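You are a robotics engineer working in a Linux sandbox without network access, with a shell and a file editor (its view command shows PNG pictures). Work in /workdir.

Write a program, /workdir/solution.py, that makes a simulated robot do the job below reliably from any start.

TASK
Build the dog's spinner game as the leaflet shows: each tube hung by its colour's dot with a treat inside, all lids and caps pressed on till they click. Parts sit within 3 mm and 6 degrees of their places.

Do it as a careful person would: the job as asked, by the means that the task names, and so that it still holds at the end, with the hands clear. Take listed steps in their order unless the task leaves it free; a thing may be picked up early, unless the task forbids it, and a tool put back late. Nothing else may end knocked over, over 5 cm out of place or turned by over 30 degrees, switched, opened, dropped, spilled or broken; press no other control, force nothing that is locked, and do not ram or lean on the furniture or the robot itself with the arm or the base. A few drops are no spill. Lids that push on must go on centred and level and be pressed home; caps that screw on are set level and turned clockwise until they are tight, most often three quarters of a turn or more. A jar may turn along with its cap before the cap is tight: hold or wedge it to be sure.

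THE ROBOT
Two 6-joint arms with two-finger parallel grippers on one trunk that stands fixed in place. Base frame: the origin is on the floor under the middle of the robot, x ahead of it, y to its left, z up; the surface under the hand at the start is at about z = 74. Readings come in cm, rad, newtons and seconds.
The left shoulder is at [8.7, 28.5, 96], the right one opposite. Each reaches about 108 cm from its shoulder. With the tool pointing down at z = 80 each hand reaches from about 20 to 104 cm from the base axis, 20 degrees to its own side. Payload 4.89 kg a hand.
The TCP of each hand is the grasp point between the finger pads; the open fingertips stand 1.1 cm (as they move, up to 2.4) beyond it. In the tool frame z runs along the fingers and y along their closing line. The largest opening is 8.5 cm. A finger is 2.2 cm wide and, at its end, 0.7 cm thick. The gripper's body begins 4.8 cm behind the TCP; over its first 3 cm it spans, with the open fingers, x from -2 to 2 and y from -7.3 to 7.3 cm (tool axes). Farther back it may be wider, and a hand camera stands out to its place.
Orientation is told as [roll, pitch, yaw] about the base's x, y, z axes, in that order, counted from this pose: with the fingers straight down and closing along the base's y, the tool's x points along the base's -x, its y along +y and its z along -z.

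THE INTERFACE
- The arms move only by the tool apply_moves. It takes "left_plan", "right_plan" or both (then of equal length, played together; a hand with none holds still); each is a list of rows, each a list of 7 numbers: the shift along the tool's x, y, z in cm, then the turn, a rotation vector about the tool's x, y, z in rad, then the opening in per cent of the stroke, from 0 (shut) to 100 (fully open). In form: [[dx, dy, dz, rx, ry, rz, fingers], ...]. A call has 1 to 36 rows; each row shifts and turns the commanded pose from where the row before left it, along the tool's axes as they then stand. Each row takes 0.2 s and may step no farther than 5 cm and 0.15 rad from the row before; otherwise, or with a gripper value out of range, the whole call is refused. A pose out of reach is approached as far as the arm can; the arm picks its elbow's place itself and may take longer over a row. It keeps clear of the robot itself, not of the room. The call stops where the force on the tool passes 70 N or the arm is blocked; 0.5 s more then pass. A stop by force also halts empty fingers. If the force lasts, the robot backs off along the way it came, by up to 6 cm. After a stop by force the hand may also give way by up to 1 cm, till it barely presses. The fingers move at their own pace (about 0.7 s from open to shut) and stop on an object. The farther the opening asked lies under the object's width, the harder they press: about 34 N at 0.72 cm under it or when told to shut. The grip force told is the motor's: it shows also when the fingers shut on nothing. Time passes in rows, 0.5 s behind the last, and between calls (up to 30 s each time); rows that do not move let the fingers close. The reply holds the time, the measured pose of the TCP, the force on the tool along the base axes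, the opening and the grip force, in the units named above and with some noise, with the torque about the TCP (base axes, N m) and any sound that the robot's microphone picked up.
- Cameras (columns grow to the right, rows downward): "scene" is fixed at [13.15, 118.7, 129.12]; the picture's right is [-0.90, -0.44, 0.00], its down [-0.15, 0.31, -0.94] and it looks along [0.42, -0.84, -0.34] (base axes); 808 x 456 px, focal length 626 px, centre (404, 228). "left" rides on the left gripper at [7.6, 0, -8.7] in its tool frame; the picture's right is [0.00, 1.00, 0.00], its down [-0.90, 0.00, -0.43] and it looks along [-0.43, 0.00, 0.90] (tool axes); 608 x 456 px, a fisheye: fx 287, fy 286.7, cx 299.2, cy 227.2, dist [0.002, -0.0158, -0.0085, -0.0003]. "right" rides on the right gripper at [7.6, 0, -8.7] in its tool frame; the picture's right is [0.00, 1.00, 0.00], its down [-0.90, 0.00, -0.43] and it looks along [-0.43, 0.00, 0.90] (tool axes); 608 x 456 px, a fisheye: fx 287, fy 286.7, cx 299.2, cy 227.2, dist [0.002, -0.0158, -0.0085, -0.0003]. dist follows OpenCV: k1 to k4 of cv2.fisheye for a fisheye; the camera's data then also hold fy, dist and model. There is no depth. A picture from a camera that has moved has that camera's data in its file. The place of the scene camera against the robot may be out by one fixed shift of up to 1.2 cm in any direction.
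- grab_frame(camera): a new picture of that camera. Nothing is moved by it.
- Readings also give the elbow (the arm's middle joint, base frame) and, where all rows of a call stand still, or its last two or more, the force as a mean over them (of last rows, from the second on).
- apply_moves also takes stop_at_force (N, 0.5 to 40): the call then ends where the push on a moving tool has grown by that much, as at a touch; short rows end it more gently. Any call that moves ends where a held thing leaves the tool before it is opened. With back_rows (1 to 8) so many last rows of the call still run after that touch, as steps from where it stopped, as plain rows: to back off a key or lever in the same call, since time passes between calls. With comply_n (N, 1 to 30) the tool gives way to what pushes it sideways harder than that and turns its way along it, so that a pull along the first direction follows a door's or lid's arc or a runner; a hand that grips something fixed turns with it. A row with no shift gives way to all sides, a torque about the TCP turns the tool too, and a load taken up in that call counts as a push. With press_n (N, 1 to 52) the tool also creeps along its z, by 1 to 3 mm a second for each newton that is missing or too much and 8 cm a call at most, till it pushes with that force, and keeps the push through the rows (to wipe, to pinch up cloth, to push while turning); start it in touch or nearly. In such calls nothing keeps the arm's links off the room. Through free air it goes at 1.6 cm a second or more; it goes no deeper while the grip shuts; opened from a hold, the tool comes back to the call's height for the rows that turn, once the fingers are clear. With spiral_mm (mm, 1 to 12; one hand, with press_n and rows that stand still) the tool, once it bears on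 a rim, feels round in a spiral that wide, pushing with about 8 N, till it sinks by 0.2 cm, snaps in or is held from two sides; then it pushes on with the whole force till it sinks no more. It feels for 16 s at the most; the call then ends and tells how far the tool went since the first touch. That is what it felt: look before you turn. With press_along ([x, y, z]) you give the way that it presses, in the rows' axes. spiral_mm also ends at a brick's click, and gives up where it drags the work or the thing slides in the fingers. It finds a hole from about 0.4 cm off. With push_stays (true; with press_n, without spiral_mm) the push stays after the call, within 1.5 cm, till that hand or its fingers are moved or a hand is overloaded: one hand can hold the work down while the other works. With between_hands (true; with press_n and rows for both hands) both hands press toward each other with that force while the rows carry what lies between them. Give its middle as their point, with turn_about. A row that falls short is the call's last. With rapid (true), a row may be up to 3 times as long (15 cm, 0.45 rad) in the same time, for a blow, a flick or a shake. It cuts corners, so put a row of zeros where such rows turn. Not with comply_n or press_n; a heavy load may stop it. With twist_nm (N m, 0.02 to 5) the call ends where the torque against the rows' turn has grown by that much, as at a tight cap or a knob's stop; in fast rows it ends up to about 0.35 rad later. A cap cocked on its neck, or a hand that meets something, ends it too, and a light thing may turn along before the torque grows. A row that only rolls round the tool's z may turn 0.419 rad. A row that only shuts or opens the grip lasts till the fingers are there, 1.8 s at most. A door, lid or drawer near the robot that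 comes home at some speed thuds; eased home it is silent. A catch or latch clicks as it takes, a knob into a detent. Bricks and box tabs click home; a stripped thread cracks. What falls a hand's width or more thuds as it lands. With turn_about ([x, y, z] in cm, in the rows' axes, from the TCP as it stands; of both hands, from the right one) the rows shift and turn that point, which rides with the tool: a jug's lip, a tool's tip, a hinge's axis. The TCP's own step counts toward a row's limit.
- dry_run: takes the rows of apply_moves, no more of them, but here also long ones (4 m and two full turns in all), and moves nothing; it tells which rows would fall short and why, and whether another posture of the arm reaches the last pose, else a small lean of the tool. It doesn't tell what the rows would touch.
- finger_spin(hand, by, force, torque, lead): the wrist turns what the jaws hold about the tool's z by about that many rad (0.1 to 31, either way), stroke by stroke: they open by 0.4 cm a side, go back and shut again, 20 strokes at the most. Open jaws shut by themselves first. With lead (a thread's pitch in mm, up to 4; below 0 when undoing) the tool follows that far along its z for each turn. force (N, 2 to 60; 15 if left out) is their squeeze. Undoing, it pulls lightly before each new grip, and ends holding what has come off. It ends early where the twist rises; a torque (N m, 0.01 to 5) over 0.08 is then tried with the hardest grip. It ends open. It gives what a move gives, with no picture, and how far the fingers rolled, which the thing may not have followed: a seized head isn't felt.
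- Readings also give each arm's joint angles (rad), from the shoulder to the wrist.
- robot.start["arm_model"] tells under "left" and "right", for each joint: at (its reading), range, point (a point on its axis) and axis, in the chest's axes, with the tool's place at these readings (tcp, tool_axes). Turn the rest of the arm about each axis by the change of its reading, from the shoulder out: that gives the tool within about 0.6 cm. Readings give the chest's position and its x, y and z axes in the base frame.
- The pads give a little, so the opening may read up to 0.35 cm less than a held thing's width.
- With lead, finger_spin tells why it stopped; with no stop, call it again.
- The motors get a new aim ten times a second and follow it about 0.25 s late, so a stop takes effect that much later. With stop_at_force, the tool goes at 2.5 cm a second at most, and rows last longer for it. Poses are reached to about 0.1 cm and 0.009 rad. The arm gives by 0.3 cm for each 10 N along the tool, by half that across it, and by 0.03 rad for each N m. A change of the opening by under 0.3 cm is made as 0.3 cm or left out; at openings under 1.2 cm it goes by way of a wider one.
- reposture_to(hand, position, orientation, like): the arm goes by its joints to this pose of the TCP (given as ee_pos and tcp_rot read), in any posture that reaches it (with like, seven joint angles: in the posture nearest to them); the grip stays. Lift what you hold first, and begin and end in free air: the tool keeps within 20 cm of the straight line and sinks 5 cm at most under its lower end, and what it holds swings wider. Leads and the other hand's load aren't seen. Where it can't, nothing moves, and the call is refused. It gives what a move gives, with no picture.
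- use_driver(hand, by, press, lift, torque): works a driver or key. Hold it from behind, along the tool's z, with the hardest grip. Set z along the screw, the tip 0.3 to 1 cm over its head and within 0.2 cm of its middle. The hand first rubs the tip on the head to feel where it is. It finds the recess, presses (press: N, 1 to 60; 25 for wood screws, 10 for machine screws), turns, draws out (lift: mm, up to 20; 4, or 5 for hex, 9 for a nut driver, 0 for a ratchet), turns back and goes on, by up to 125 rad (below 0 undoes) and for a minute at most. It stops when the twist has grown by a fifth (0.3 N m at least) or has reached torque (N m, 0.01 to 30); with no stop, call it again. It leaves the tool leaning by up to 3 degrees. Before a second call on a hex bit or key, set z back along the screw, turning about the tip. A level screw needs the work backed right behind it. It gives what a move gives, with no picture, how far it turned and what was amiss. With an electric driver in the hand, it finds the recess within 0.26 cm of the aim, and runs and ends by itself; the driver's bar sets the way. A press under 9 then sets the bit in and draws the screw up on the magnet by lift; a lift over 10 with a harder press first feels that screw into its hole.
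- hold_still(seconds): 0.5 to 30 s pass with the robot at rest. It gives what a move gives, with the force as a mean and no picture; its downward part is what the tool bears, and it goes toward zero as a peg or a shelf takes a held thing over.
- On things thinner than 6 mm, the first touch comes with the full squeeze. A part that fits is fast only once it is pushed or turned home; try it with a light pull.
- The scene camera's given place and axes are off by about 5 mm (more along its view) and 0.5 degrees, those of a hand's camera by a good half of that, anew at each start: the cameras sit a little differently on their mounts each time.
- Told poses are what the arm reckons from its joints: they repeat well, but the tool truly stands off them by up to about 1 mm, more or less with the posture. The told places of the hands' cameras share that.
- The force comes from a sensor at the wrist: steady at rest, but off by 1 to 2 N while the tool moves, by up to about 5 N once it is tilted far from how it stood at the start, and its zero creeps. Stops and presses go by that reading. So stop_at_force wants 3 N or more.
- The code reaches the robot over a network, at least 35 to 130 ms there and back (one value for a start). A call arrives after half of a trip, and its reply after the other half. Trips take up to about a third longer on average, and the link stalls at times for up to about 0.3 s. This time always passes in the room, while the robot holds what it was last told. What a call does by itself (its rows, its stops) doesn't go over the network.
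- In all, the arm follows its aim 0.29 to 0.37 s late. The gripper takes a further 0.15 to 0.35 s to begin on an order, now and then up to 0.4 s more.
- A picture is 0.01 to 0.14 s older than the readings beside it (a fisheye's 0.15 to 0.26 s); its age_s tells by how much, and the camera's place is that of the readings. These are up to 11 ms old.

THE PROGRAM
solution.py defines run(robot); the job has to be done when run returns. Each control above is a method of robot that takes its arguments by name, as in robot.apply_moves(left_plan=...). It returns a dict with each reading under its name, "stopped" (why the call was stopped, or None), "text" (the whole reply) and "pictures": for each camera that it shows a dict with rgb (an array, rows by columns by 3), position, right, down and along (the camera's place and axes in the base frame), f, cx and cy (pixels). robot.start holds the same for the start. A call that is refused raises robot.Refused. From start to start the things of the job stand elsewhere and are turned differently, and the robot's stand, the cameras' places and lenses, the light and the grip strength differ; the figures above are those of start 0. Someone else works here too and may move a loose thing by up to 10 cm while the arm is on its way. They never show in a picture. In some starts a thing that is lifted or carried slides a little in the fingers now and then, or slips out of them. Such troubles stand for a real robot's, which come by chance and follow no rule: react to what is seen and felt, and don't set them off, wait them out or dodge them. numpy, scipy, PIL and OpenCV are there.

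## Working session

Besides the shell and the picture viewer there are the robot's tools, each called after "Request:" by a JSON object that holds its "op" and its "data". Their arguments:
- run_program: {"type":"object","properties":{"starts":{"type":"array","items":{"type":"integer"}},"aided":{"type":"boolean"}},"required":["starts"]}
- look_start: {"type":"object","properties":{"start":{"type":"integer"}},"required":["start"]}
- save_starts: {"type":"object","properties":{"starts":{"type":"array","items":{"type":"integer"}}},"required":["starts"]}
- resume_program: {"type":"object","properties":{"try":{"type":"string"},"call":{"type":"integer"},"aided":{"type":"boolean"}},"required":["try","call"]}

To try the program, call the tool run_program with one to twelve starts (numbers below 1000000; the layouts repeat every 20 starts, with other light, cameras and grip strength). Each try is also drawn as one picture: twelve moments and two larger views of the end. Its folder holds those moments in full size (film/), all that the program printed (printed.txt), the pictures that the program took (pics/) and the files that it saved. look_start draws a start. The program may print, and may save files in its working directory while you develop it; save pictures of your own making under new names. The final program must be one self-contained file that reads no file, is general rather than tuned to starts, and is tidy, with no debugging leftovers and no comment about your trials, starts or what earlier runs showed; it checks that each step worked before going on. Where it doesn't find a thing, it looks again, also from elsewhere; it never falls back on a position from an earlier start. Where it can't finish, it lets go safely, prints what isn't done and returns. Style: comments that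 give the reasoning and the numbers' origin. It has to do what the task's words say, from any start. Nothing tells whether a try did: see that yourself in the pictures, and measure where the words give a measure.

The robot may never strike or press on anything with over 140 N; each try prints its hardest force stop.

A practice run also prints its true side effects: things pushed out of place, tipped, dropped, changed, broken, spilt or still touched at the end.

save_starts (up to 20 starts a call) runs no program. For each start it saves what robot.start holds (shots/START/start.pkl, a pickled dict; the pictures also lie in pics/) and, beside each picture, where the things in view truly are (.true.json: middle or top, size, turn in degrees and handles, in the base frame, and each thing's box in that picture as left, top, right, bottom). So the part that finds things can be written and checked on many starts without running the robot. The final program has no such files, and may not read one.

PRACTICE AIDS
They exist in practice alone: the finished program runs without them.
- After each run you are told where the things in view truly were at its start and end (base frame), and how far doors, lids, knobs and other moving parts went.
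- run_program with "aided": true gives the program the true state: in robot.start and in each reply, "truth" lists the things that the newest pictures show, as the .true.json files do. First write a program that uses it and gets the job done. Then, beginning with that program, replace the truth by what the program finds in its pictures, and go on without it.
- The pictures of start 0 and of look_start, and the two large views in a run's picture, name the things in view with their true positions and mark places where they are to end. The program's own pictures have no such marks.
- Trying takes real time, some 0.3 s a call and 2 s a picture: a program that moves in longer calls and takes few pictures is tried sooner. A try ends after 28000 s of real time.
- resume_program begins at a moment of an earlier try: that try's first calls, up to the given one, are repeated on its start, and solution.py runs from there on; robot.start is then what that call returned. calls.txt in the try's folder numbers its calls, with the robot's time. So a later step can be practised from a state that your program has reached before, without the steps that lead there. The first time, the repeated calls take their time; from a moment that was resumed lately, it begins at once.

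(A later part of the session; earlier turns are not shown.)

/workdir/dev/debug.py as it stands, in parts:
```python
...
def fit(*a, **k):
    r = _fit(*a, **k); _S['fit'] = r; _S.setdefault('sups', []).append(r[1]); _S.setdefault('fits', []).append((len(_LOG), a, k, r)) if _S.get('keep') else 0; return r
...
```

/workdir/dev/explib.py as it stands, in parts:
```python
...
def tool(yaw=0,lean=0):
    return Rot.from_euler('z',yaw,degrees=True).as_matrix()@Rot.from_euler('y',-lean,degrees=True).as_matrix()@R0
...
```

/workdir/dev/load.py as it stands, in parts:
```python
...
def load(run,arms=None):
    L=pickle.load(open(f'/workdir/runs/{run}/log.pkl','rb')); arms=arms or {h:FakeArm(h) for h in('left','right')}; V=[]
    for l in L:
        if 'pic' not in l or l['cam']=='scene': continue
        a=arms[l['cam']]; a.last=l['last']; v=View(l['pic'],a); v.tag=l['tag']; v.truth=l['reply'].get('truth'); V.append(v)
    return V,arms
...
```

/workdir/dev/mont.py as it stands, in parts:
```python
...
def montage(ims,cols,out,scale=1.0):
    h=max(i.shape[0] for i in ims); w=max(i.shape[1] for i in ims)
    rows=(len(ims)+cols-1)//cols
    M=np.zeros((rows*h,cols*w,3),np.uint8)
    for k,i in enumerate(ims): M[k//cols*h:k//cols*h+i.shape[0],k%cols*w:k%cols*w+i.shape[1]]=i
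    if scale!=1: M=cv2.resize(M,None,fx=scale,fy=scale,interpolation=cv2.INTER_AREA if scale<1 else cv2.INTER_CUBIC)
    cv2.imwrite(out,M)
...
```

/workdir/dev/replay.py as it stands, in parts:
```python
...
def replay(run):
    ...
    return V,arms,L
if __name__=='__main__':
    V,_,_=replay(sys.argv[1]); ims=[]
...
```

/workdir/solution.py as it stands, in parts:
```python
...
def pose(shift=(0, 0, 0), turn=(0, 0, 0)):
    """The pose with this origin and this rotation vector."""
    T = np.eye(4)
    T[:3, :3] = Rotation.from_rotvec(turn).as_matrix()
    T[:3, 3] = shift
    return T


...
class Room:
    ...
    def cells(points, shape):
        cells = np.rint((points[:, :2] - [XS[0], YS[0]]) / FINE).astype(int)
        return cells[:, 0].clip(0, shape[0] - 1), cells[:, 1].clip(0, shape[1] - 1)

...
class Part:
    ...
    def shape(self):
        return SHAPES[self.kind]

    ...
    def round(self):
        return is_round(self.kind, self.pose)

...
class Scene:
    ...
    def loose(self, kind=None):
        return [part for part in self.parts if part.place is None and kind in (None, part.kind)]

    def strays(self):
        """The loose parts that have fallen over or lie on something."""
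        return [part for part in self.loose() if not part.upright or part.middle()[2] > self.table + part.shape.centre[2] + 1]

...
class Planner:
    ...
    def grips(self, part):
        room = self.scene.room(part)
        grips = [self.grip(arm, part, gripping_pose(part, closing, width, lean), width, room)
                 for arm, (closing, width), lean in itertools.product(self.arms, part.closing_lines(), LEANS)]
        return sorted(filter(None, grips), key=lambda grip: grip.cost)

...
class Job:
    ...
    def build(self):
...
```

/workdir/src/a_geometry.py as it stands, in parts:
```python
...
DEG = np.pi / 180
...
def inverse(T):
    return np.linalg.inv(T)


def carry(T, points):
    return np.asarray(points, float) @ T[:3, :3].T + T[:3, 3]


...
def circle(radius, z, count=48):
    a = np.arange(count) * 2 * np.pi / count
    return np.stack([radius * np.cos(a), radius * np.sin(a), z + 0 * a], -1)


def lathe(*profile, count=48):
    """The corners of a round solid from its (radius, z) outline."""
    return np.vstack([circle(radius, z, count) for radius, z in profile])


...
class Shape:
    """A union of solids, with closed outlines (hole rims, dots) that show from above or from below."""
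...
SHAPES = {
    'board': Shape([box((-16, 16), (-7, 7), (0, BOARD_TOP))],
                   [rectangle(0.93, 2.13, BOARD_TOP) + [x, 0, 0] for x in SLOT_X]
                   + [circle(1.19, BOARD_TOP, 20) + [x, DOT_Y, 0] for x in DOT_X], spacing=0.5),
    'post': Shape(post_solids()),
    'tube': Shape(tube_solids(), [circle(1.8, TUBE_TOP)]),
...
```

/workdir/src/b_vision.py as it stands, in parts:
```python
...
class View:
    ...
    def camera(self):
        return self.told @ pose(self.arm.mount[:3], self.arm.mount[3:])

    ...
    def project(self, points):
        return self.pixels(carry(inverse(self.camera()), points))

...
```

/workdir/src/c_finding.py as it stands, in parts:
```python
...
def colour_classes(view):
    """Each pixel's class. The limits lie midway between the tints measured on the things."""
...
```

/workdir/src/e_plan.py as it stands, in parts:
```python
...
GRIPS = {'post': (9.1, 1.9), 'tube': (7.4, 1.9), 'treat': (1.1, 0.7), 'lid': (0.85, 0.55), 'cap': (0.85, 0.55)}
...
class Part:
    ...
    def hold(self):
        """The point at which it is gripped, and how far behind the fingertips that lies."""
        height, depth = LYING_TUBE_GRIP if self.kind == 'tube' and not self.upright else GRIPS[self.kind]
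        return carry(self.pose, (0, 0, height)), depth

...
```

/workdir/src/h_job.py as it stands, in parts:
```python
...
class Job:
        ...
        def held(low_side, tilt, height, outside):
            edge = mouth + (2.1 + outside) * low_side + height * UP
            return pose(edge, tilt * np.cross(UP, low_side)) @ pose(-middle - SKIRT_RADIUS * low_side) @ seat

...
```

View /workdir/v/m.png

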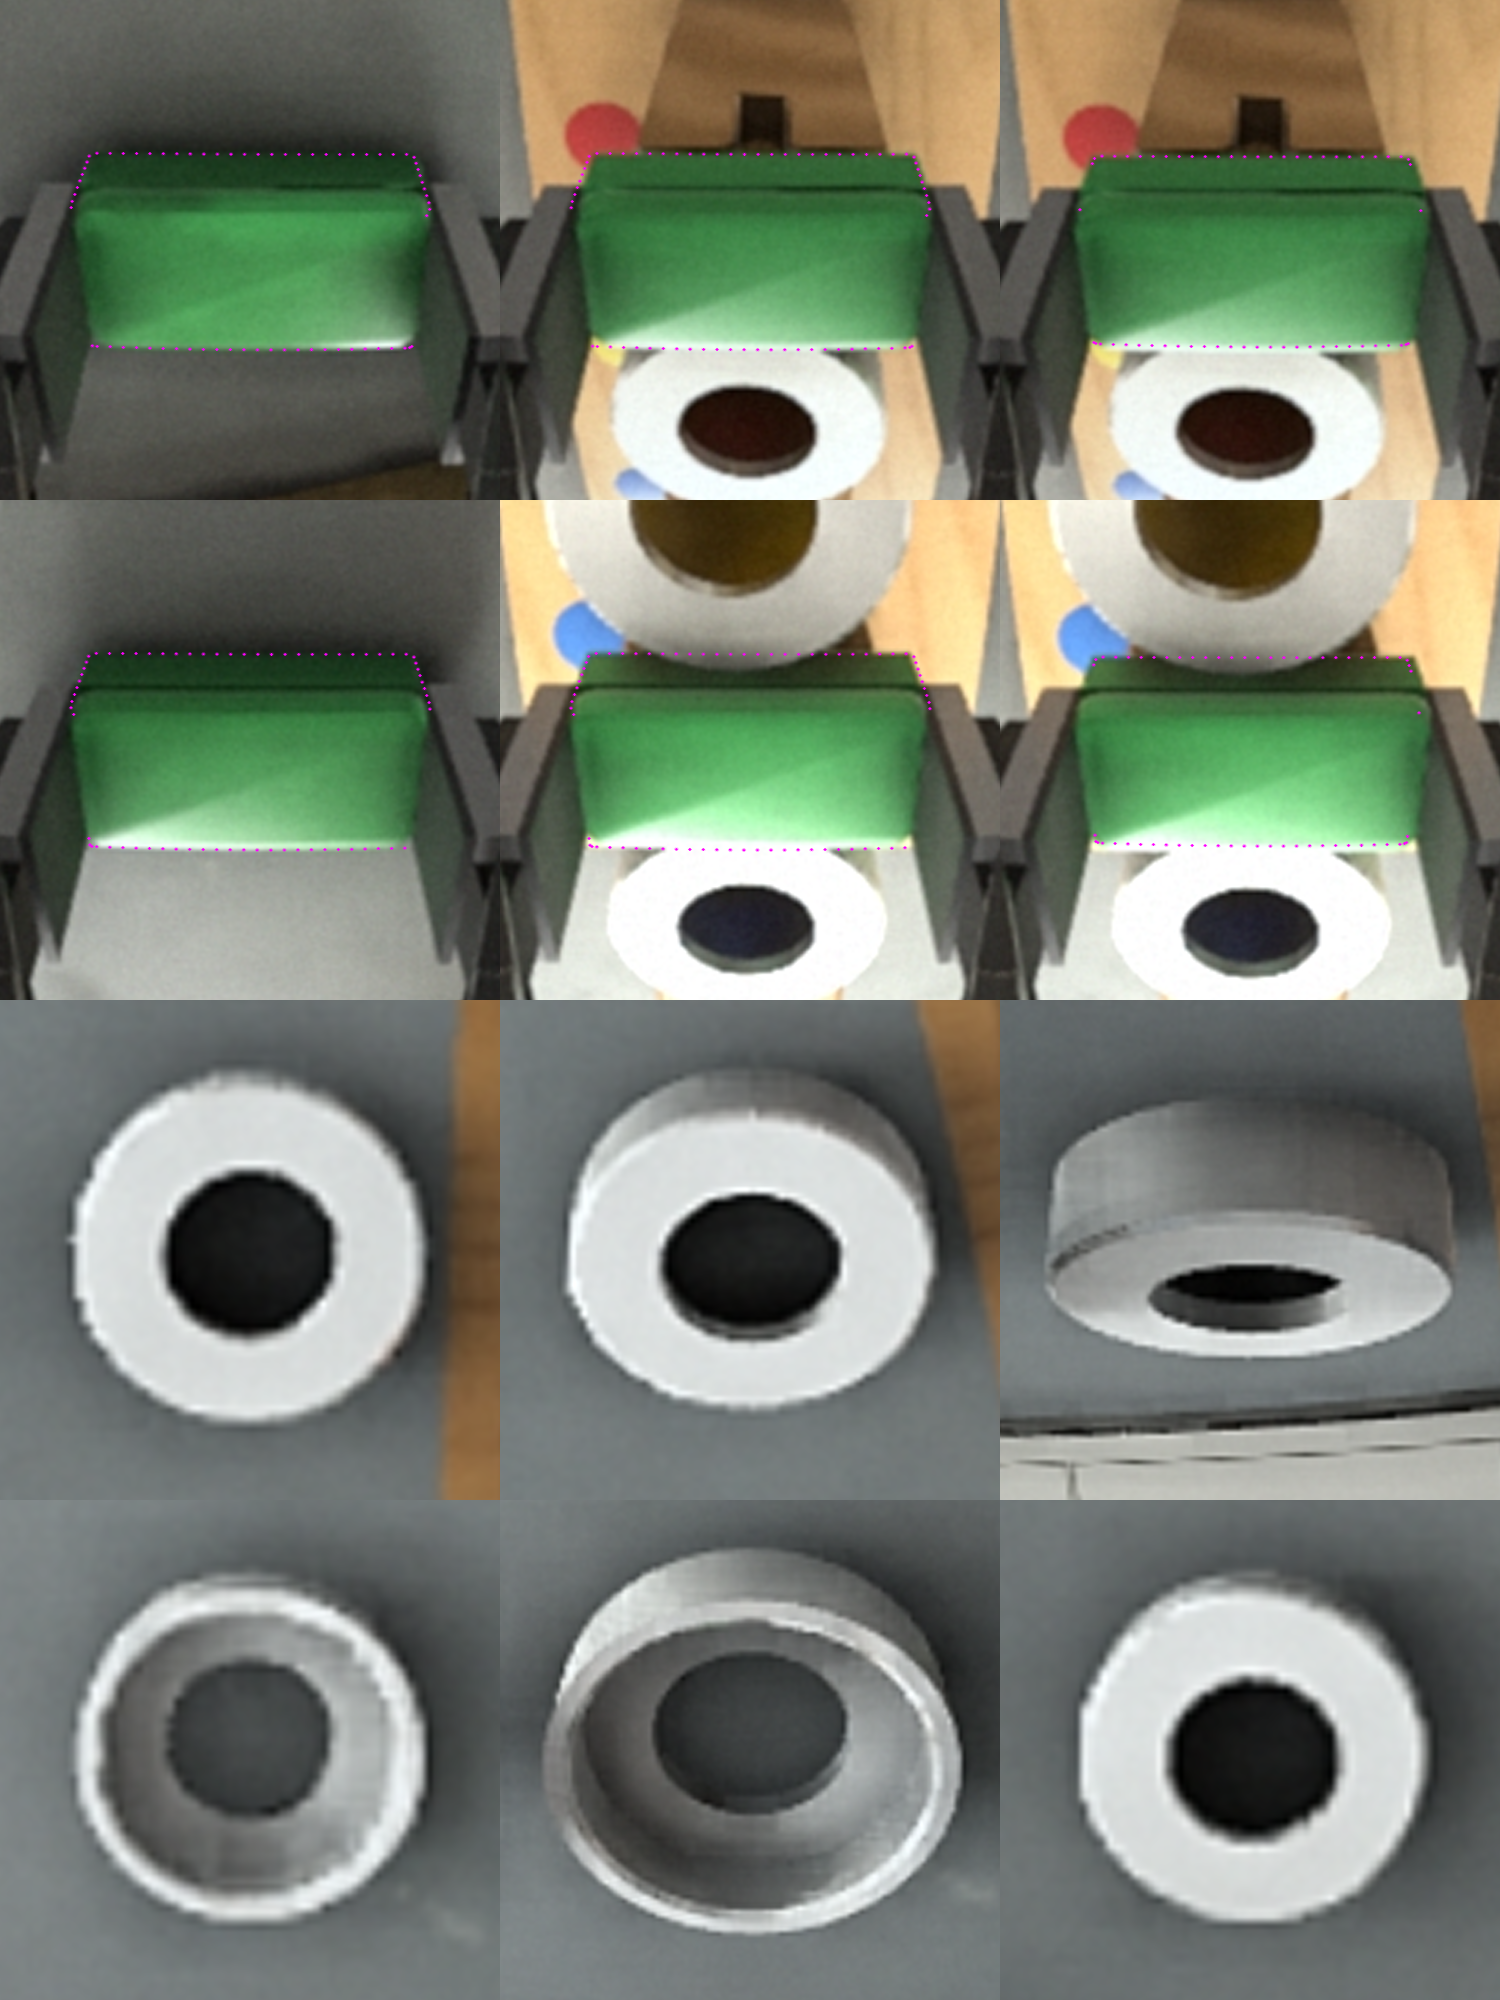

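```bash
cd /workdir && cat > dev/slides.py <<'EOF'
import sys,glob,pickle,numpy as np
from scipy.spatial.transform import Rotation
np.set_printoptions(precision=2,suppress=True,linewidth=200)
DOWN=np.diag([-1.,1,-1])
for d in sorted(sum([glob.glob('/workdir/runs/'+a+'*') for a in sys.argv[1:]],[])):
    try: L=pickle.load(open(d+'/calls.pkl','rb'))
    except: continue
    last=None; held={}; lifts=0
    for n,(name,kw,r) in enumerate(L,1):
        if 'left_ee_pos' in r: last=r
        if r.get('stopped') and 'left the tool' in r['stopped']: print(d[-11:],n,'LEFT TOOL',[ (h,last[h+'_ee_pos'],last[h+'_opening']) for h in held], 'grips so far',lifts)
        if name!='grab_frame' or not r.get('truth'): continue
        h=kw['camera']
        if h=='scene': continue
        if last[h+'_grip_force']<0.8 or last[h+'_opening']<1: held.pop(h,None); continue
        R=Rotation.from_euler('xyz',last[h+'_tcp_rot']).as_matrix()@DOWN; p=np.array(last[h+'_ee_pos'])
        c=[(np.linalg.norm(R.T@(np.array(t['centre'])-p)-[0,0,2.5]),t) for t in r['truth']]; dist,t=min(c,key=lambda e:e[0])
        if dist>3: continue
        q=R.T@(np.array(t['centre'])-p)
        if h in held and held[h][0]==t['name'] and n-held[h][3]<8:
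            dq=q-held[h][1]
            if np.linalg.norm(dq)>0.24 or abs(t['tilt']-held[h][2])>2 and 'treat' not in t['name']: print(d[-11:],n,t['name'],'slide',dq,'tilt',held[h][2],t['tilt'],'grips so far',lifts)
        else: lifts+=1
        held[h]=(t['name'],q,t['tilt'],n)
EOF
python3 dev/slides.py 010 023 031
```

```text
010_start20 193 LEFT TOOL [('right', [47.98, -47.99, 104.98], 5.21)] grips so far 8
010_start23 82 LEFT TOOL [('left', [48.0, 47.97, 105.0], 2.81), ('right', [76.54, -24.63, 97.17], 0.0)] grips so far 3
023_start25 133 blue tube slide [-0.19  0.01 -0.04] tilt 0 5 grips so far 6
023_start25 135 blue tube slide [ 0.05 -0.01  0.01] tilt 5 0 grips so far 6
023_start25 154 yellow tube slide [-0.09  0.01  0.  ] tilt 0 4 grips so far 7
023_start25 170 yellow tube slide [-0.07  0.03  0.05] tilt 4 1 grips so far 7
023_start26 152 LEFT TOOL [('right', [47.94, -47.94, 105.05], 5.15)] grips so far 7
023_start28 142 red tube slide [ 0.07  0.07 -0.08] tilt 1 6 grips so far 6
023_start28 144 red tube slide [-0.01 -0.06  0.03] tilt 6 0 grips so far 6
023_start28 149 red tube slide [0.09 0.01 0.02] tilt 0 5 grips so far 6
023_start28 151 red tube slide [ 0.02 -0.03 -0.02] tilt 5 0 grips so far 6
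023_start28 156 red tube slide [ 0.07  0.08 -0.08] tilt 0 3 grips so far 6
023_start29 157 yellow tube slide [ 0.06  0.05 -0.03] tilt 3 0 grips so far 7
023_start30 106 forked post slide [ 0.12  0.   -0.1 ] tilt 1 4 grips so far 4
023_start30 114 forked post slide [ 0.26 -0.03 -0.11] tilt 2 7 grips so far 4
023_start30 116 forked post slide [-0.01 -0.   -0.02] tilt 7 1 grips so far 4
023_start31 109 forked post slide [ 0.24 -0.03 -0.14] tilt 1 6 grips so far 4
023_start31 119 forked post slide [ 0.09 -0.01  0.02] tilt 8 1 grips so far 4
023_start31 153 blue tube slide [ 0.08 -0.02 -0.11] tilt 0 5 grips so far 6
023_start31 155 blue tube slide [0.01 0.04 0.05] tilt 5 0 grips so far 6
023_start31 263 LEFT TOOL [('right', [47.94, -47.95, 105.12], 3.26)] grips so far 11
023_start32 142 blue tube slide [ 0.26 -0.08 -0.05] tilt 0 0 grips so far 7
023_start32 156 blue tube slide [0.09 0.04 0.02] tilt 0 4 grips so far 7
023_start32 158 blue tube slide [-0.1  -0.08 -0.01] tilt 4 0 grips so far 7
023_start32 203 LEFT TOOL [('left', [47.93, 47.91, 104.96], 3.24)] grips so far 9
023_start33 97 LEFT TOOL [('right', [57.09, -42.24, 97.04], 0.0)] grips so far 4
023_start34 173 LEFT TOOL [('left', [48.07, 47.99, 104.99], 5.16)] grips so far 8
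031_start27 348 post cap slide [-0.03  0.02  0.06] tilt 0 3 grips so far 12
```

```bash
cd /workdir && cat > dev/rerun.py <<'EOF'
"""Re-executes a run's own solution.py on its recorded replies. rerun(run, upto, hook) -> (namespace, job)"""
import sys,glob,pickle,os,cv2,numpy as np
class Stop(BaseException): pass
def rerun(run,upto=10**9,hook=None):
    d=f'/workdir/runs/{run}'; L=pickle.load(open(d+'/calls.pkl','rb'))
    files=sorted(glob.glob(d+'/pics/*.png'),key=lambda f:int(os.path.basename(f).split('_')[0]))
    files=[f for f in files if not os.path.basename(f).startswith('000_')]
    src=open(d+'/solution.py').read().split('# ======================= development hooks')[0]
    G={'__name__':'sol'}; import types; m=types.ModuleType('sol'); sys.modules['sol']=m; G=m.__dict__; exec(compile(src,d+'/solution.py','exec'),G)
    class R:
        start=pickle.load(open(d+'/start0.pkl','rb')); n=0; k=0
        class Refused(Exception): pass
        def __getattr__(s,name):
            def call(**kw):
                if R.n>=min(upto,len(L)): raise Stop
                nm,kw0,r=L[R.n]; R.n+=1; assert nm==name,(R.n,nm,name); r=dict(r); r['text']=''
                if name=='grab_frame':
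                    c=kw['camera']; p=dict(r['pictures'][c]); p['rgb']=cv2.imread(files[R.k])[:,:,::-1].copy(); R.k+=1; r['pictures']={c:p}
                R.last=r; return r
            return call
    G['R']=R; job=G['Job'](R())
    if hook: hook(G,job)
    try: job.build()
    except Stop: pass
    return G,job
EOF
cat > dev/c3.py <<'EOF'
from rerun import *
run=sys.argv[1]; cases=[]
def hook(G,job):
    f=G['Job'].check_load
    def g(s,arm,view):
        first=not cases or cases[-1]['taken'] is not arm.taken_at
        before=arm.load_pose.copy(); f(s,arm,view)
        cases.append(dict(n=G['R'].n,kind=arm.load.kind,first=first,taken=arm.taken_at,before=before,after=arm.load_pose.copy(),things=[(p.kind,p.pose.copy()) for p in s.scene.parts if p is not arm.load]+[('board',s.scene.board)]))
    G['Job'].check_load=g
G,job=rerun(run,int(sys.argv[2]),hook); pickle.dump(cases,open(f'/tmp/cases_{run}.pkl','wb'))
if 'start27' in run:
    s=job.scene; print(s.board,[(p.kind,p.place,p.pose[:3,3].round(2)) for p in s.parts],s.strays())
    for p in s.loose(): print([round(g.cost,1) for g in job.planner.grips(p)])
    room=s.room(); print(room.heights[0][room.cells(s.board[None,:3,3],room.heights.shape[1:])])
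EOF
cd dev && (python3 c3.py 031_start22 360 > /tmp/a.txt 2>&1 & python3 c3.py 031_start27 468 > /tmp/b.txt 2>&1; wait; cat /tmp/a.txt /tmp/b.txt)
```

```text
Looking again: the lid is not between the fingers
Looking again: the lid does not go in
Looking again: the cap met something on its way down
Looking again: the cap met something on its way down
Looking again: no cap is seen where it can be taken
[[ 3.41747490e-02  9.99415873e-01  0.00000000e+00  6.88916726e+01]
 [-9.99415873e-01  3.41747490e-02  0.00000000e+00  5.06622481e+00]
 [ 0.00000000e+00  0.00000000e+00  1.00000000e+00  7.40356296e+01]
 [ 0.00000000e+00  0.00000000e+00  0.00000000e+00  1.00000000e+00]] [('tube', 0, array([68.63, 12.86, 78.44])), ('tube', 1, array([68.89,  5.07, 78.44])), ('tube', 2, array([69.16, -2.73, 78.44])), ('post', 0, array([68.49, 16.76, 75.04])), ('post', 1, array([68.76,  8.96, 75.04])), ('post', 2, array([69.02,  1.17, 75.04])), ('post', 3, array([69.29, -6.63, 75.04])), ('cap', None, array([79.32, 32.01, 73.63])), ('cap', 1, array([68.76,  8.96, 85.24])), ('cap', 0, array([68.49, 16.76, 85.24])), ('cap', None, array([54.81, 21.12, 73.59])), ('lid', 0, array([68.63, 12.86, 86.64])), ('lid', 1, array([68.89,  5.07, 86.64])), ('lid', 2, array([69.16, -2.73, 86.64])), ('treat', 0, array([68.63, 12.86, 78.74])), ('treat', 2, array([69.16, -2.73, 78.74])), ('treat', 1, array([68.89,  5.07, 78.74]))] []
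[]
[]
[14.013366]
```

```bash
cd /workdir && cat > dev/c4.py <<'EOF'
from replay import *
rng=np.random.default_rng(0)
def inhand(kind,T,view,others,stiff,margin):
    part=Part(kind,0,T); about=pose(part.hold()[0]); about[:3,:3]=view.tool[:3,:3]
    tilt,roll=0.15*(kind!='treat'),0.1*(kind=='tube')
    _,s0=fit(part.shape,T,[view],(.02,.02,0,0,0,0),others,about)
    U,s1=fit(part.shape,T,[view],(.8,.15,.8,0,tilt,roll),others,about,stiff)
    return (U if s1>np.nan_to_num(s0)+margin else T),s0,s1,U
for run in ('031_start27','031_start22'):
    V,arms,L=replay(run); C=pickle.load(open(f'/tmp/cases_{run}.pkl','rb')); res={}
    for c in C:
        if c['first']: ref=c['after']; 
        if c['n'] in (348,350,436) or c['n']>258 and '22' in run and c['n']<284 or c['n']>=330 and '22' in run: continue
        if c['first']: continue
        v=V[c['n']]; others=[(SHAPES[k],T) for k,T in c['things']]; k=c['kind']; end=(0,0,6 if k=='tube' else 0)
        for stiff in (1,8,20):
            for case in ('still','slid'):
                P=ref
                if case=='slid':
                    a=pose(carry(ref,(0,0,GRIPS[k][0]))); P=a@pose((rng.uniform(-.2,.2),0,rng.uniform(-.4,.1)),(0,rng.uniform(-.06,.06)*(k!='treat'),0))@inverse(a)@ref
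                T,s0,s1,U=inhand(k,v.tool@P,v,others,stiff,.08)
                e=carry(inverse(v.tool)@T,end)-carry(ref,end); ew=carry(inverse(v.tool)@U,end)-carry(ref,end)
                res.setdefault((k,case,stiff),[]).append([*abs(e[[0,2]]),abs(ew[0]),s0,s1,abs((inverse(v.tool)@T-ref)[0,2])/DEG])
    for key in sorted(res):
        r=np.array(res[key]); print(run[-2:],key,len(r),'ex mean/max %.2f %.2f ez %.2f %.2f | wide ex %.2f %.2f | tilt %.1f %.1f | s0 %.2f..%.2f s1 %.2f..%.2f'%(r[:,0].mean(),r[:,0].max(),r[:,1].mean(),r[:,1].max(),r[:,2].mean(),r[:,2].max(),r[:,5].mean(),r[:,5].max(),r[:,3].min(),r[:,3].max(),r[:,4].min(),r[:,4].max()))
EOF
cd dev && time python3 c4.py
```

```text
27 ('cap', 'slid', 1) 7 ex mean/max 0.07 0.26 ez 0.22 0.37 | wide ex 0.07 0.26 | tilt 4.3 8.7 | s0 0.13..0.49 s1 0.59..0.88
27 ('cap', 'slid', 8) 7 ex mean/max 0.07 0.16 ez 0.13 0.31 | wide ex 0.07 0.16 | tilt 1.7 3.4 | s0 0.05..0.39 s1 0.19..0.80
27 ('cap', 'slid', 20) 7 ex mean/max 0.11 0.19 ez 0.16 0.30 | wide ex 0.11 0.18 | tilt 1.9 3.3 | s0 0.10..0.72 s1 0.35..0.72
27 ('cap', 'still', 1) 7 ex mean/max 0.03 0.15 ez 0.17 0.36 | wide ex 0.10 0.25 | tilt 1.3 4.0 | s0 0.47..0.74 s1 0.66..0.88
27 ('cap', 'still', 8) 7 ex mean/max 0.00 0.02 ez 0.00 0.03 | wide ex 0.05 0.10 | tilt 0.0 0.1 | s0 0.47..0.74 s1 0.44..0.66
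27 ('cap', 'still', 20) 7 ex mean/max 0.00 0.02 ez 0.00 0.01 | wide ex 0.01 0.02 | tilt 0.0 0.0 | s0 0.47..0.74 s1 0.52..0.79
27 ('lid', 'slid', 1) 6 ex mean/max 0.03 0.05 ez 0.05 0.09 | wide ex 0.03 0.05 | tilt 0.2 0.3 | s0 0.20..0.76 s1 0.87..0.91
27 ('lid', 'slid', 8) 6 ex mean/max 0.07 0.14 ez 0.07 0.17 | wide ex 0.07 0.14 | tilt 1.1 1.8 | s0 0.26..0.60 s1 0.76..0.88
27 ('lid', 'slid', 20) 6 ex mean/max 0.12 0.21 ez 0.16 0.37 | wide ex 0.09 0.10 | tilt 2.2 3.4 | s0 0.18..0.54 s1 0.02..0.68
27 ('lid', 'still', 1) 6 ex mean/max 0.01 0.03 ez 0.02 0.09 | wide ex 0.03 0.05 | tilt 0.1 0.3 | s0 0.65..0.89 s1 0.87..0.91
27 ('lid', 'still', 8) 6 ex mean/max 0.00 0.01 ez 0.01 0.07 | wide ex 0.02 0.04 | tilt 0.1 0.3 | s0 0.65..0.89 s1 0.84..0.91
27 ('lid', 'still', 20) 6 ex mean/max 0.00 0.01 ez 0.01 0.04 | wide ex 0.01 0.03 | tilt 0.0 0.3 | s0 0.65..0.89 s1 0.77..0.89
27 ('post', 'slid', 1) 8 ex mean/max 0.11 0.23 ez 0.04 0.10 | wide ex 0.11 0.23 | tilt 0.5 1.3 | s0 0.33..0.63 s1 0.68..0.83
27 ('post', 'slid', 8) 8 ex mean/max 0.22 0.39 ez 0.16 0.39 | wide ex 0.15 0.33 | tilt 1.4 3.1 | s0 0.44..0.70 s1 0.46..0.78
27 ('post', 'slid', 20) 8 ex mean/max 0.29 0.59 ez 0.14 0.31 | wide ex 0.28 0.57 | tilt 1.8 3.4 | s0 0.34..0.71 s1 0.32..0.76
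27 ('post', 'still', 1) 8 ex mean/max 0.04 0.23 ez 0.02 0.10 | wide ex 0.11 0.24 | tilt 0.1 0.6 | s0 0.61..0.75 s1 0.68..0.83
27 ('post', 'still', 8) 8 ex mean/max 0.02 0.10 ez 0.00 0.02 | wide ex 0.05 0.10 | tilt 0.1 0.6 | s0 0.61..0.75 s1 0.64..0.83
27 ('post', 'still', 20) 8 ex mean/max 0.01 0.04 ez 0.00 0.02 | wide ex 0.02 0.07 | tilt 0.0 0.1 | s0 0.61..0.75 s1 0.60..0.82
27 ('treat', 'slid', 1) 6 ex mean/max 0.06 0.18 ez 0.09 0.25 | wide ex 0.06 0.18 | tilt 0.0 0.0 | s0 0.12..0.60 s1 0.88..1.00
27 ('treat', 'slid', 8) 6 ex mean/max 0.06 0.10 ez 0.13 0.30 | wide ex 0.04 0.10 | tilt 0.0 0.0 | s0 0.12..0.91 s1 0.20..0.97
27 ('treat', 'slid', 20) 6 ex mean/max 0.09 0.18 ez 0.18 0.40 | wide ex 0.09 0.18 | tilt 0.0 0.0 | s0 0.03..0.91 s1 0.06..0.91
27 ('treat', 'still', 1) 6 ex mean/max 0.05 0.17 ez 0.07 0.24 | wide ex 0.07 0.17 | tilt 0.0 0.0 | s0 0.71..0.94 s1 0.85..1.00
27 ('treat', 'still', 8) 6 ex mean/max 0.00 0.00 ez 0.00 0.00 | wide ex 0.00 0.01 | tilt 0.0 0.0 | s0 0.71..0.94 s1 0.68..0.97
27 ('treat', 'still', 20) 6 ex mean/max 0.00 0.00 ez 0.00 0.00 | wide ex 0.01 0.01 | tilt 0.0 0.0 | s0 0.71..0.94 s1 0.69..0.97
27 ('tube', 'slid', 1) 10 ex mean/max 0.03 0.08 ez 0.03 0.11 | wide ex 0.03 0.08 | tilt 0.5 1.2 | s0 0.26..0.60 s1 0.63..0.73
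27 ('tube', 'slid', 8) 10 ex mean/max 0.04 0.11 ez 0.06 0.18 | wide ex 0.04 0.11 | tilt 1.1 1.7 | s0 0.25..0.56 s1 0.42..0.69
27 ('tube', 'slid', 20) 10 ex mean/max 0.13 0.27 ez 0.18 0.34 | wide ex 0.13 0.23 | tilt 2.1 3.0 | s0 0.18..0.46 s1 0.16..0.50
27 ('tube', 'still', 1) 10 ex mean/max 0.02 0.08 ez 0.02 0.11 | wide ex 0.03 0.08 | tilt 0.3 1.1 | s0 0.54..0.69 s1 0.63..0.73
27 ('tube', 'still', 8) 10 ex mean/max 0.01 0.06 ez 0.02 0.08 | wide ex 0.02 0.06 | tilt 0.2 1.0 | s0 0.54..0.69 s1 0.63..0.71
27 ('tube', 'still', 20) 10 ex mean/max 0.00 0.00 ez 0.00 0.00 | wide ex 0.01 0.03 | tilt 0.0 0.0 | s0 0.54..0.69 s1 0.55..0.69
22 ('lid', 'slid', 1) 2 ex mean/max 0.05 0.05 ez 0.05 0.05 | wide ex 0.05 0.05 | tilt 1.0 1.1 | s0 0.15..0.43 s1 0.74..0.74
22 ('lid', 'slid', 8) 2 ex mean/max 0.03 0.03 ez 0.02 0.02 | wide ex 0.03 0.03 | tilt 0.2 0.5 | s0 0.56..0.71 s1 0.67..0.75
22 ('lid', 'slid', 20) 2 ex mean/max 0.13 0.14 ez 0.21 0.25 | wide ex 0.07 0.14 | tilt 2.0 3.4 | s0 0.16..0.64 s1 0.19..0.62
22 ('lid', 'still', 1) 2 ex mean/max 0.00 0.00 ez 0.00 0.00 | wide ex 0.05 0.05 | tilt 0.0 0.0 | s0 0.72..0.73 s1 0.74..0.74
22 ('lid', 'still', 8) 2 ex mean/max 0.00 0.00 ez 0.00 0.00 | wide ex 0.02 0.02 | tilt 0.0 0.0 | s0 0.72..0.73 s1 0.74..0.75
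22 ('lid', 'still', 20) 2 ex mean/max 0.00 0.00 ez 0.00 0.00 | wide ex 0.01 0.01 | tilt 0.0 0.0 | s0 0.72..0.73 s1 0.73..0.74
22 ('post', 'slid', 1) 8 ex mean/max 0.17 0.35 ez 0.05 0.10 | wide ex 0.17 0.35 | tilt 0.6 1.3 | s0 0.37..0.61 s1 0.70..0.86
22 ('post', 'slid', 8) 8 ex mean/max 0.15 0.62 ez 0.09 0.38 | wide ex 0.14 0.58 | tilt 0.7 3.3 | s0 0.37..0.63 s1 0.53..0.79
22 ('post', 'slid', 20) 8 ex mean/max 0.25 0.55 ez 0.23 0.40 | wide ex 0.25 0.54 | tilt 1.8 3.3 | s0 0.44..0.53 s1 0.32..0.60
22 ('post', 'still', 1) 8 ex mean/max 0.15 0.38 ez 0.05 0.11 | wide ex 0.16 0.38 | tilt 0.6 1.3 | s0 0.61..0.77 s1 0.71..0.86
22 ('post', 'still', 8) 8 ex mean/max 0.00 0.03 ez 0.00 0.03 | wide ex 0.06 0.13 | tilt 0.0 0.2 | s0 0.61..0.77 s1 0.62..0.80
22 ('post', 'still', 20) 8 ex mean/max 0.00 0.01 ez 0.00 0.02 | wide ex 0.01 0.02 | tilt 0.0 0.1 | s0 0.61..0.77 s1 0.62..0.73
22 ('treat', 'slid', 1) 6 ex mean/max 0.05 0.08 ez 0.09 0.13 | wide ex 0.06 0.08 | tilt 0.0 0.0 | s0 0.12..0.88 s1 0.82..1.00
22 ('treat', 'slid', 8) 6 ex mean/max 0.04 0.09 ez 0.05 0.17 | wide ex 0.04 0.09 | tilt 0.0 0.0 | s0 0.09..0.91 s1 0.49..0.97
22 ('treat', 'slid', 20) 6 ex mean/max 0.09 0.17 ez 0.11 0.30 | wide ex 0.08 0.17 | tilt 0.0 0.0 | s0 0.29..0.60 s1 0.24..0.71
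22 ('treat', 'still', 1) 6 ex mean/max 0.00 0.00 ez 0.00 0.00 | wide ex 0.07 0.09 | tilt 0.0 0.0 | s0 0.79..0.94 s1 0.85..1.00
22 ('treat', 'still', 8) 6 ex mean/max 0.00 0.00 ez 0.00 0.00 | wide ex 0.01 0.01 | tilt 0.0 0.0 | s0 0.79..0.94 s1 0.79..0.97
22 ('treat', 'still', 20) 6 ex mean/max 0.00 0.00 ez 0.00 0.00 | wide ex 0.01 0.01 | tilt 0.0 0.0 | s0 0.79..0.94 s1 0.80..0.97
22 ('tube', 'slid', 1) 6 ex mean/max 0.04 0.08 ez 0.09 0.16 | wide ex 0.04 0.08 | tilt 0.6 1.3 | s0 0.23..0.62 s1 0.69..0.74
22 ('tube', 'slid', 8) 6 ex mean/max 0.02 0.03 ez 0.04 0.09 | wide ex 0.02 0.03 | tilt 0.5 1.5 | s0 0.30..0.65 s1 0.59..0.70
22 ('tube', 'slid', 20) 6 ex mean/max 0.06 0.12 ez 0.17 0.29 | wide ex 0.05 0.10 | tilt 1.5 2.4 | s0 0.25..0.52 s1 0.32..0.61
22 ('tube', 'still', 1) 6 ex mean/max 0.00 0.00 ez 0.00 0.00 | wide ex 0.04 0.08 | tilt 0.0 0.0 | s0 0.67..0.69 s1 0.70..0.74
22 ('tube', 'still', 8) 6 ex mean/max 0.00 0.00 ez 0.00 0.00 | wide ex 0.01 0.02 | tilt 0.0 0.0 | s0 0.67..0.69 s1 0.67..0.71
22 ('tube', 'still', 20) 6 ex mean/max 0.00 0.00 ez 0.00 0.00 | wide ex 0.01 0.01 | tilt 0.0 0.0 | s0 0.67..0.69 s1 0.67..0.70
real	0m34.839s
user	0m54.073s
sys	0m2.269s
```

```bash
cd /workdir && grep -h "CONFIRM treat" -A1 runs/031_start2[27]/trace.txt | cut -c1-60; cat > dev/c2.py <<'EOF'
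from replay import *
ims=[]
def crop(v,p,r,size=300,cl=False):
    uv=v.project(np.array(p)+circle(r,0)); cc=uv.mean(0); h=(uv.max(0)-uv.min(0)).max()/2; s=size/2/h
    im=v.rgb[:,:,::-1].copy()
    if cl: im=np.array([[0,0,0],[90,90,90],[255,255,255],[30,90,150],[0,0,255],[0,255,255],[255,0,0],[0,255,0],[255,0,255]],np.uint8)[colour_classes(v)]
    return cv2.warpAffine(im,np.array([[s,0,size/2-s*cc[0]],[0,s,size/2-s*cc[1]]]),(size,size),flags=cv2.INTER_NEAREST if cl else cv2.INTER_CUBIC)
if __name__=='__main__':
  for run in ('031_start27','031_start25','031_start22'):
    V,arms,L=replay(run); tr=open(f'/workdir/runs/{run}/trace.txt').read()
    for n,pl in re.findall(r'\[(\d+)\] CONFIRM treat (\d)',tr):
        v=V[min(k for k in V if k>int(n))]; t=[t for t in v.truth if t['name'].endswith(('red tube','yellow tube','blue tube')[int(pl)])][0]
        ims.append(crop(v,np.array(t['centre'])+[0,0,4.6],2.6))
  S=[v for k,v in V.items() if 362<k<389]; S=sorted(S,key=lambda v:np.linalg.norm(v.camera()[:3,3]-[47.2,15.6,74]))
  for v in S[:3]: ims+= [crop(v,(47.2,15.6,75.4),4),crop(v,(47.2,15.6,75.4),4,cl=True)]
  montage(ims,5,'/workdir/v/m.png',1)
EOF
cd dev && python3 c2.py
```

```text
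[175] CONFIRM treat 0
[178]    board 1.0 at [63.24  5.57 75.31] tilt 0.0 | err [ 0
--
[194] CONFIRM treat 1
[197]    board 1.0 at [63.22  5.59 75.31] tilt 0.0 | err [ 0
--
[211] CONFIRM treat 2
[214]    board 1.0 at [63.22  5.61 75.32] tilt 0.0 | err [0.
--
[189] CONFIRM treat 0
[192]    board 1.0 at [68.84  5.1  75.26] tilt 0.0 | err [-0
--
[209] CONFIRM treat 1
[212]    board 1.0 at [68.93  5.08 75.37] tilt 0.0 | err [ 0
--
[229] CONFIRM treat 2
[232]    board 1.0 at [68.91  5.09 75.32] tilt 0.0 | err [ 0
```

View /workdir/v/m.png

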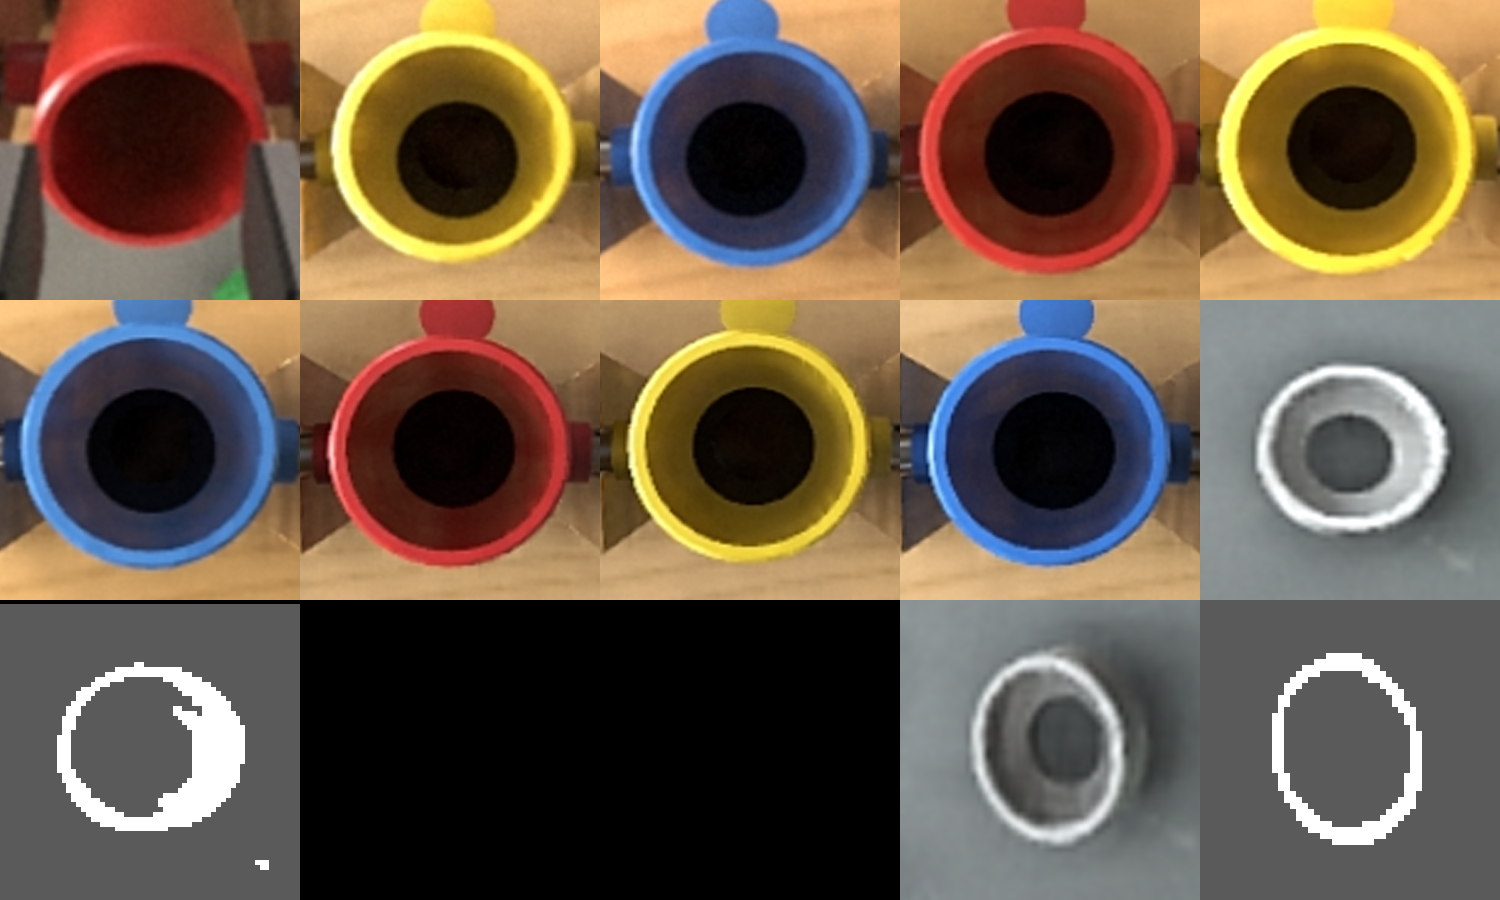

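```bash
cd /workdir && cat > dev/c5.py <<'EOF'
from replay import *
CASES=[]
for run in ['031_start27','031_start22']+[f'023_start{k}' for k in (24,26,28,29,30,31,32,34)]:
    V,arms,L=replay(run); tr=open(f'/workdir/runs/{run}/trace.txt').read()
    if not os.path.exists(f'/workdir/runs/{run}/mounts.pkl'): continue
    for n,x,y in re.findall(r'\[(\d+)\]    measure lid 0.[5-9]\d* at \[ *([\d.]+) +([-\d.]+) +74\.\d* *\] tilt 0.0',tr):
        if run=='031_start22' and int(n)>310: continue
        v=V[int(n)]; v.rgb=v.rgb.copy(); CASES.append((v,pose((float(x),float(y),74))))
    del V
print(len(CASES))
def test(name,shape):
    out=[]
    for v,T in CASES:
        U,s=fit(shape,T,[v],(.3,.3,0,0,0,0)); W,_=fit(shape,U,[v],(.3,.3,.4,0,0,0))
        out.append((np.linalg.norm(v.camera()[:3,3]-T[:3,3])<18,s,W[2,3]-74))
    o=np.array(out,float)
    print(name,*['%s sup %.2f min %.2f dz %.2f+-%.2f |'%(nm,o[m,1].mean(),o[m,1].min(),o[m,2].mean(),o[m,2].std()) for nm,m in (('near',o[:,0]>0),('far',o[:,0]==0))])
test('now',SHAPES['lid'])
for r,h,hole in ((2.45,1.4,1.2),(2.42,1.4,1.2),(2.45,1.45,1.2),(2.42,1.45,1.2),(2.45,1.5,1.2),(2.45,1.4,1.17),(2.45,1.4,1.23)):
    test((r,h,hole),Shape([lathe((r,0),(r,h))],[circle(hole,h,36)]))
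for r,h in ((2.47,1.4),(2.5,1.4),(2.45,1.45),(2.45,1.5)): test(('ch',r,h),Shape([lathe((r,0),(r,h-.1),(r-.1,h))],[circle(1.2,h,36)]))
EOF
cd dev && time python3 c5.py
```

```text
27
now near sup 0.61 min 0.49 dz 0.14+-0.04 | far sup 0.66 min 0.57 dz 0.18+-0.06 |
(2.45, 1.4, 1.2) near sup 0.74 min 0.65 dz 0.00+-0.04 | far sup 0.85 min 0.79 dz -0.02+-0.06 |
(2.42, 1.4, 1.2) near sup 0.61 min 0.48 dz 0.10+-0.04 | far sup 0.82 min 0.69 dz 0.19+-0.05 |
(2.45, 1.45, 1.2) near sup 0.64 min 0.55 dz -0.05+-0.04 | far sup 0.85 min 0.80 dz -0.06+-0.06 |
(2.42, 1.45, 1.2) near sup 0.64 min 0.59 dz 0.02+-0.05 | far sup 0.82 min 0.71 dz 0.15+-0.06 |
(2.45, 1.5, 1.2) near sup 0.58 min 0.44 dz -0.12+-0.06 | far sup 0.84 min 0.81 dz -0.10+-0.06 |
(2.45, 1.4, 1.17) near sup 0.73 min 0.65 dz 0.01+-0.04 | far sup 0.84 min 0.79 dz 0.01+-0.06 |
(2.45, 1.4, 1.23) near sup 0.71 min 0.62 dz -0.00+-0.04 | far sup 0.82 min 0.77 dz -0.03+-0.06 |
('ch', 2.47, 1.4) near sup 0.77 min 0.69 dz 0.07+-0.04 | far sup 0.71 min 0.63 dz 0.06+-0.05 |
('ch', 2.5, 1.4) near sup 0.75 min 0.60 dz -0.05+-0.04 | far sup 0.75 min 0.68 dz -0.08+-0.05 |
('ch', 2.45, 1.45) near sup 0.76 min 0.64 dz 0.09+-0.04 | far sup 0.67 min 0.59 dz 0.14+-0.06 |
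('ch', 2.45, 1.5) near sup 0.80 min 0.75 dz 0.03+-0.04 | far sup 0.69 min 0.60 dz 0.10+-0.06 |
real	0m34.732s
user	0m50.581s
sys	0m0.675s
```

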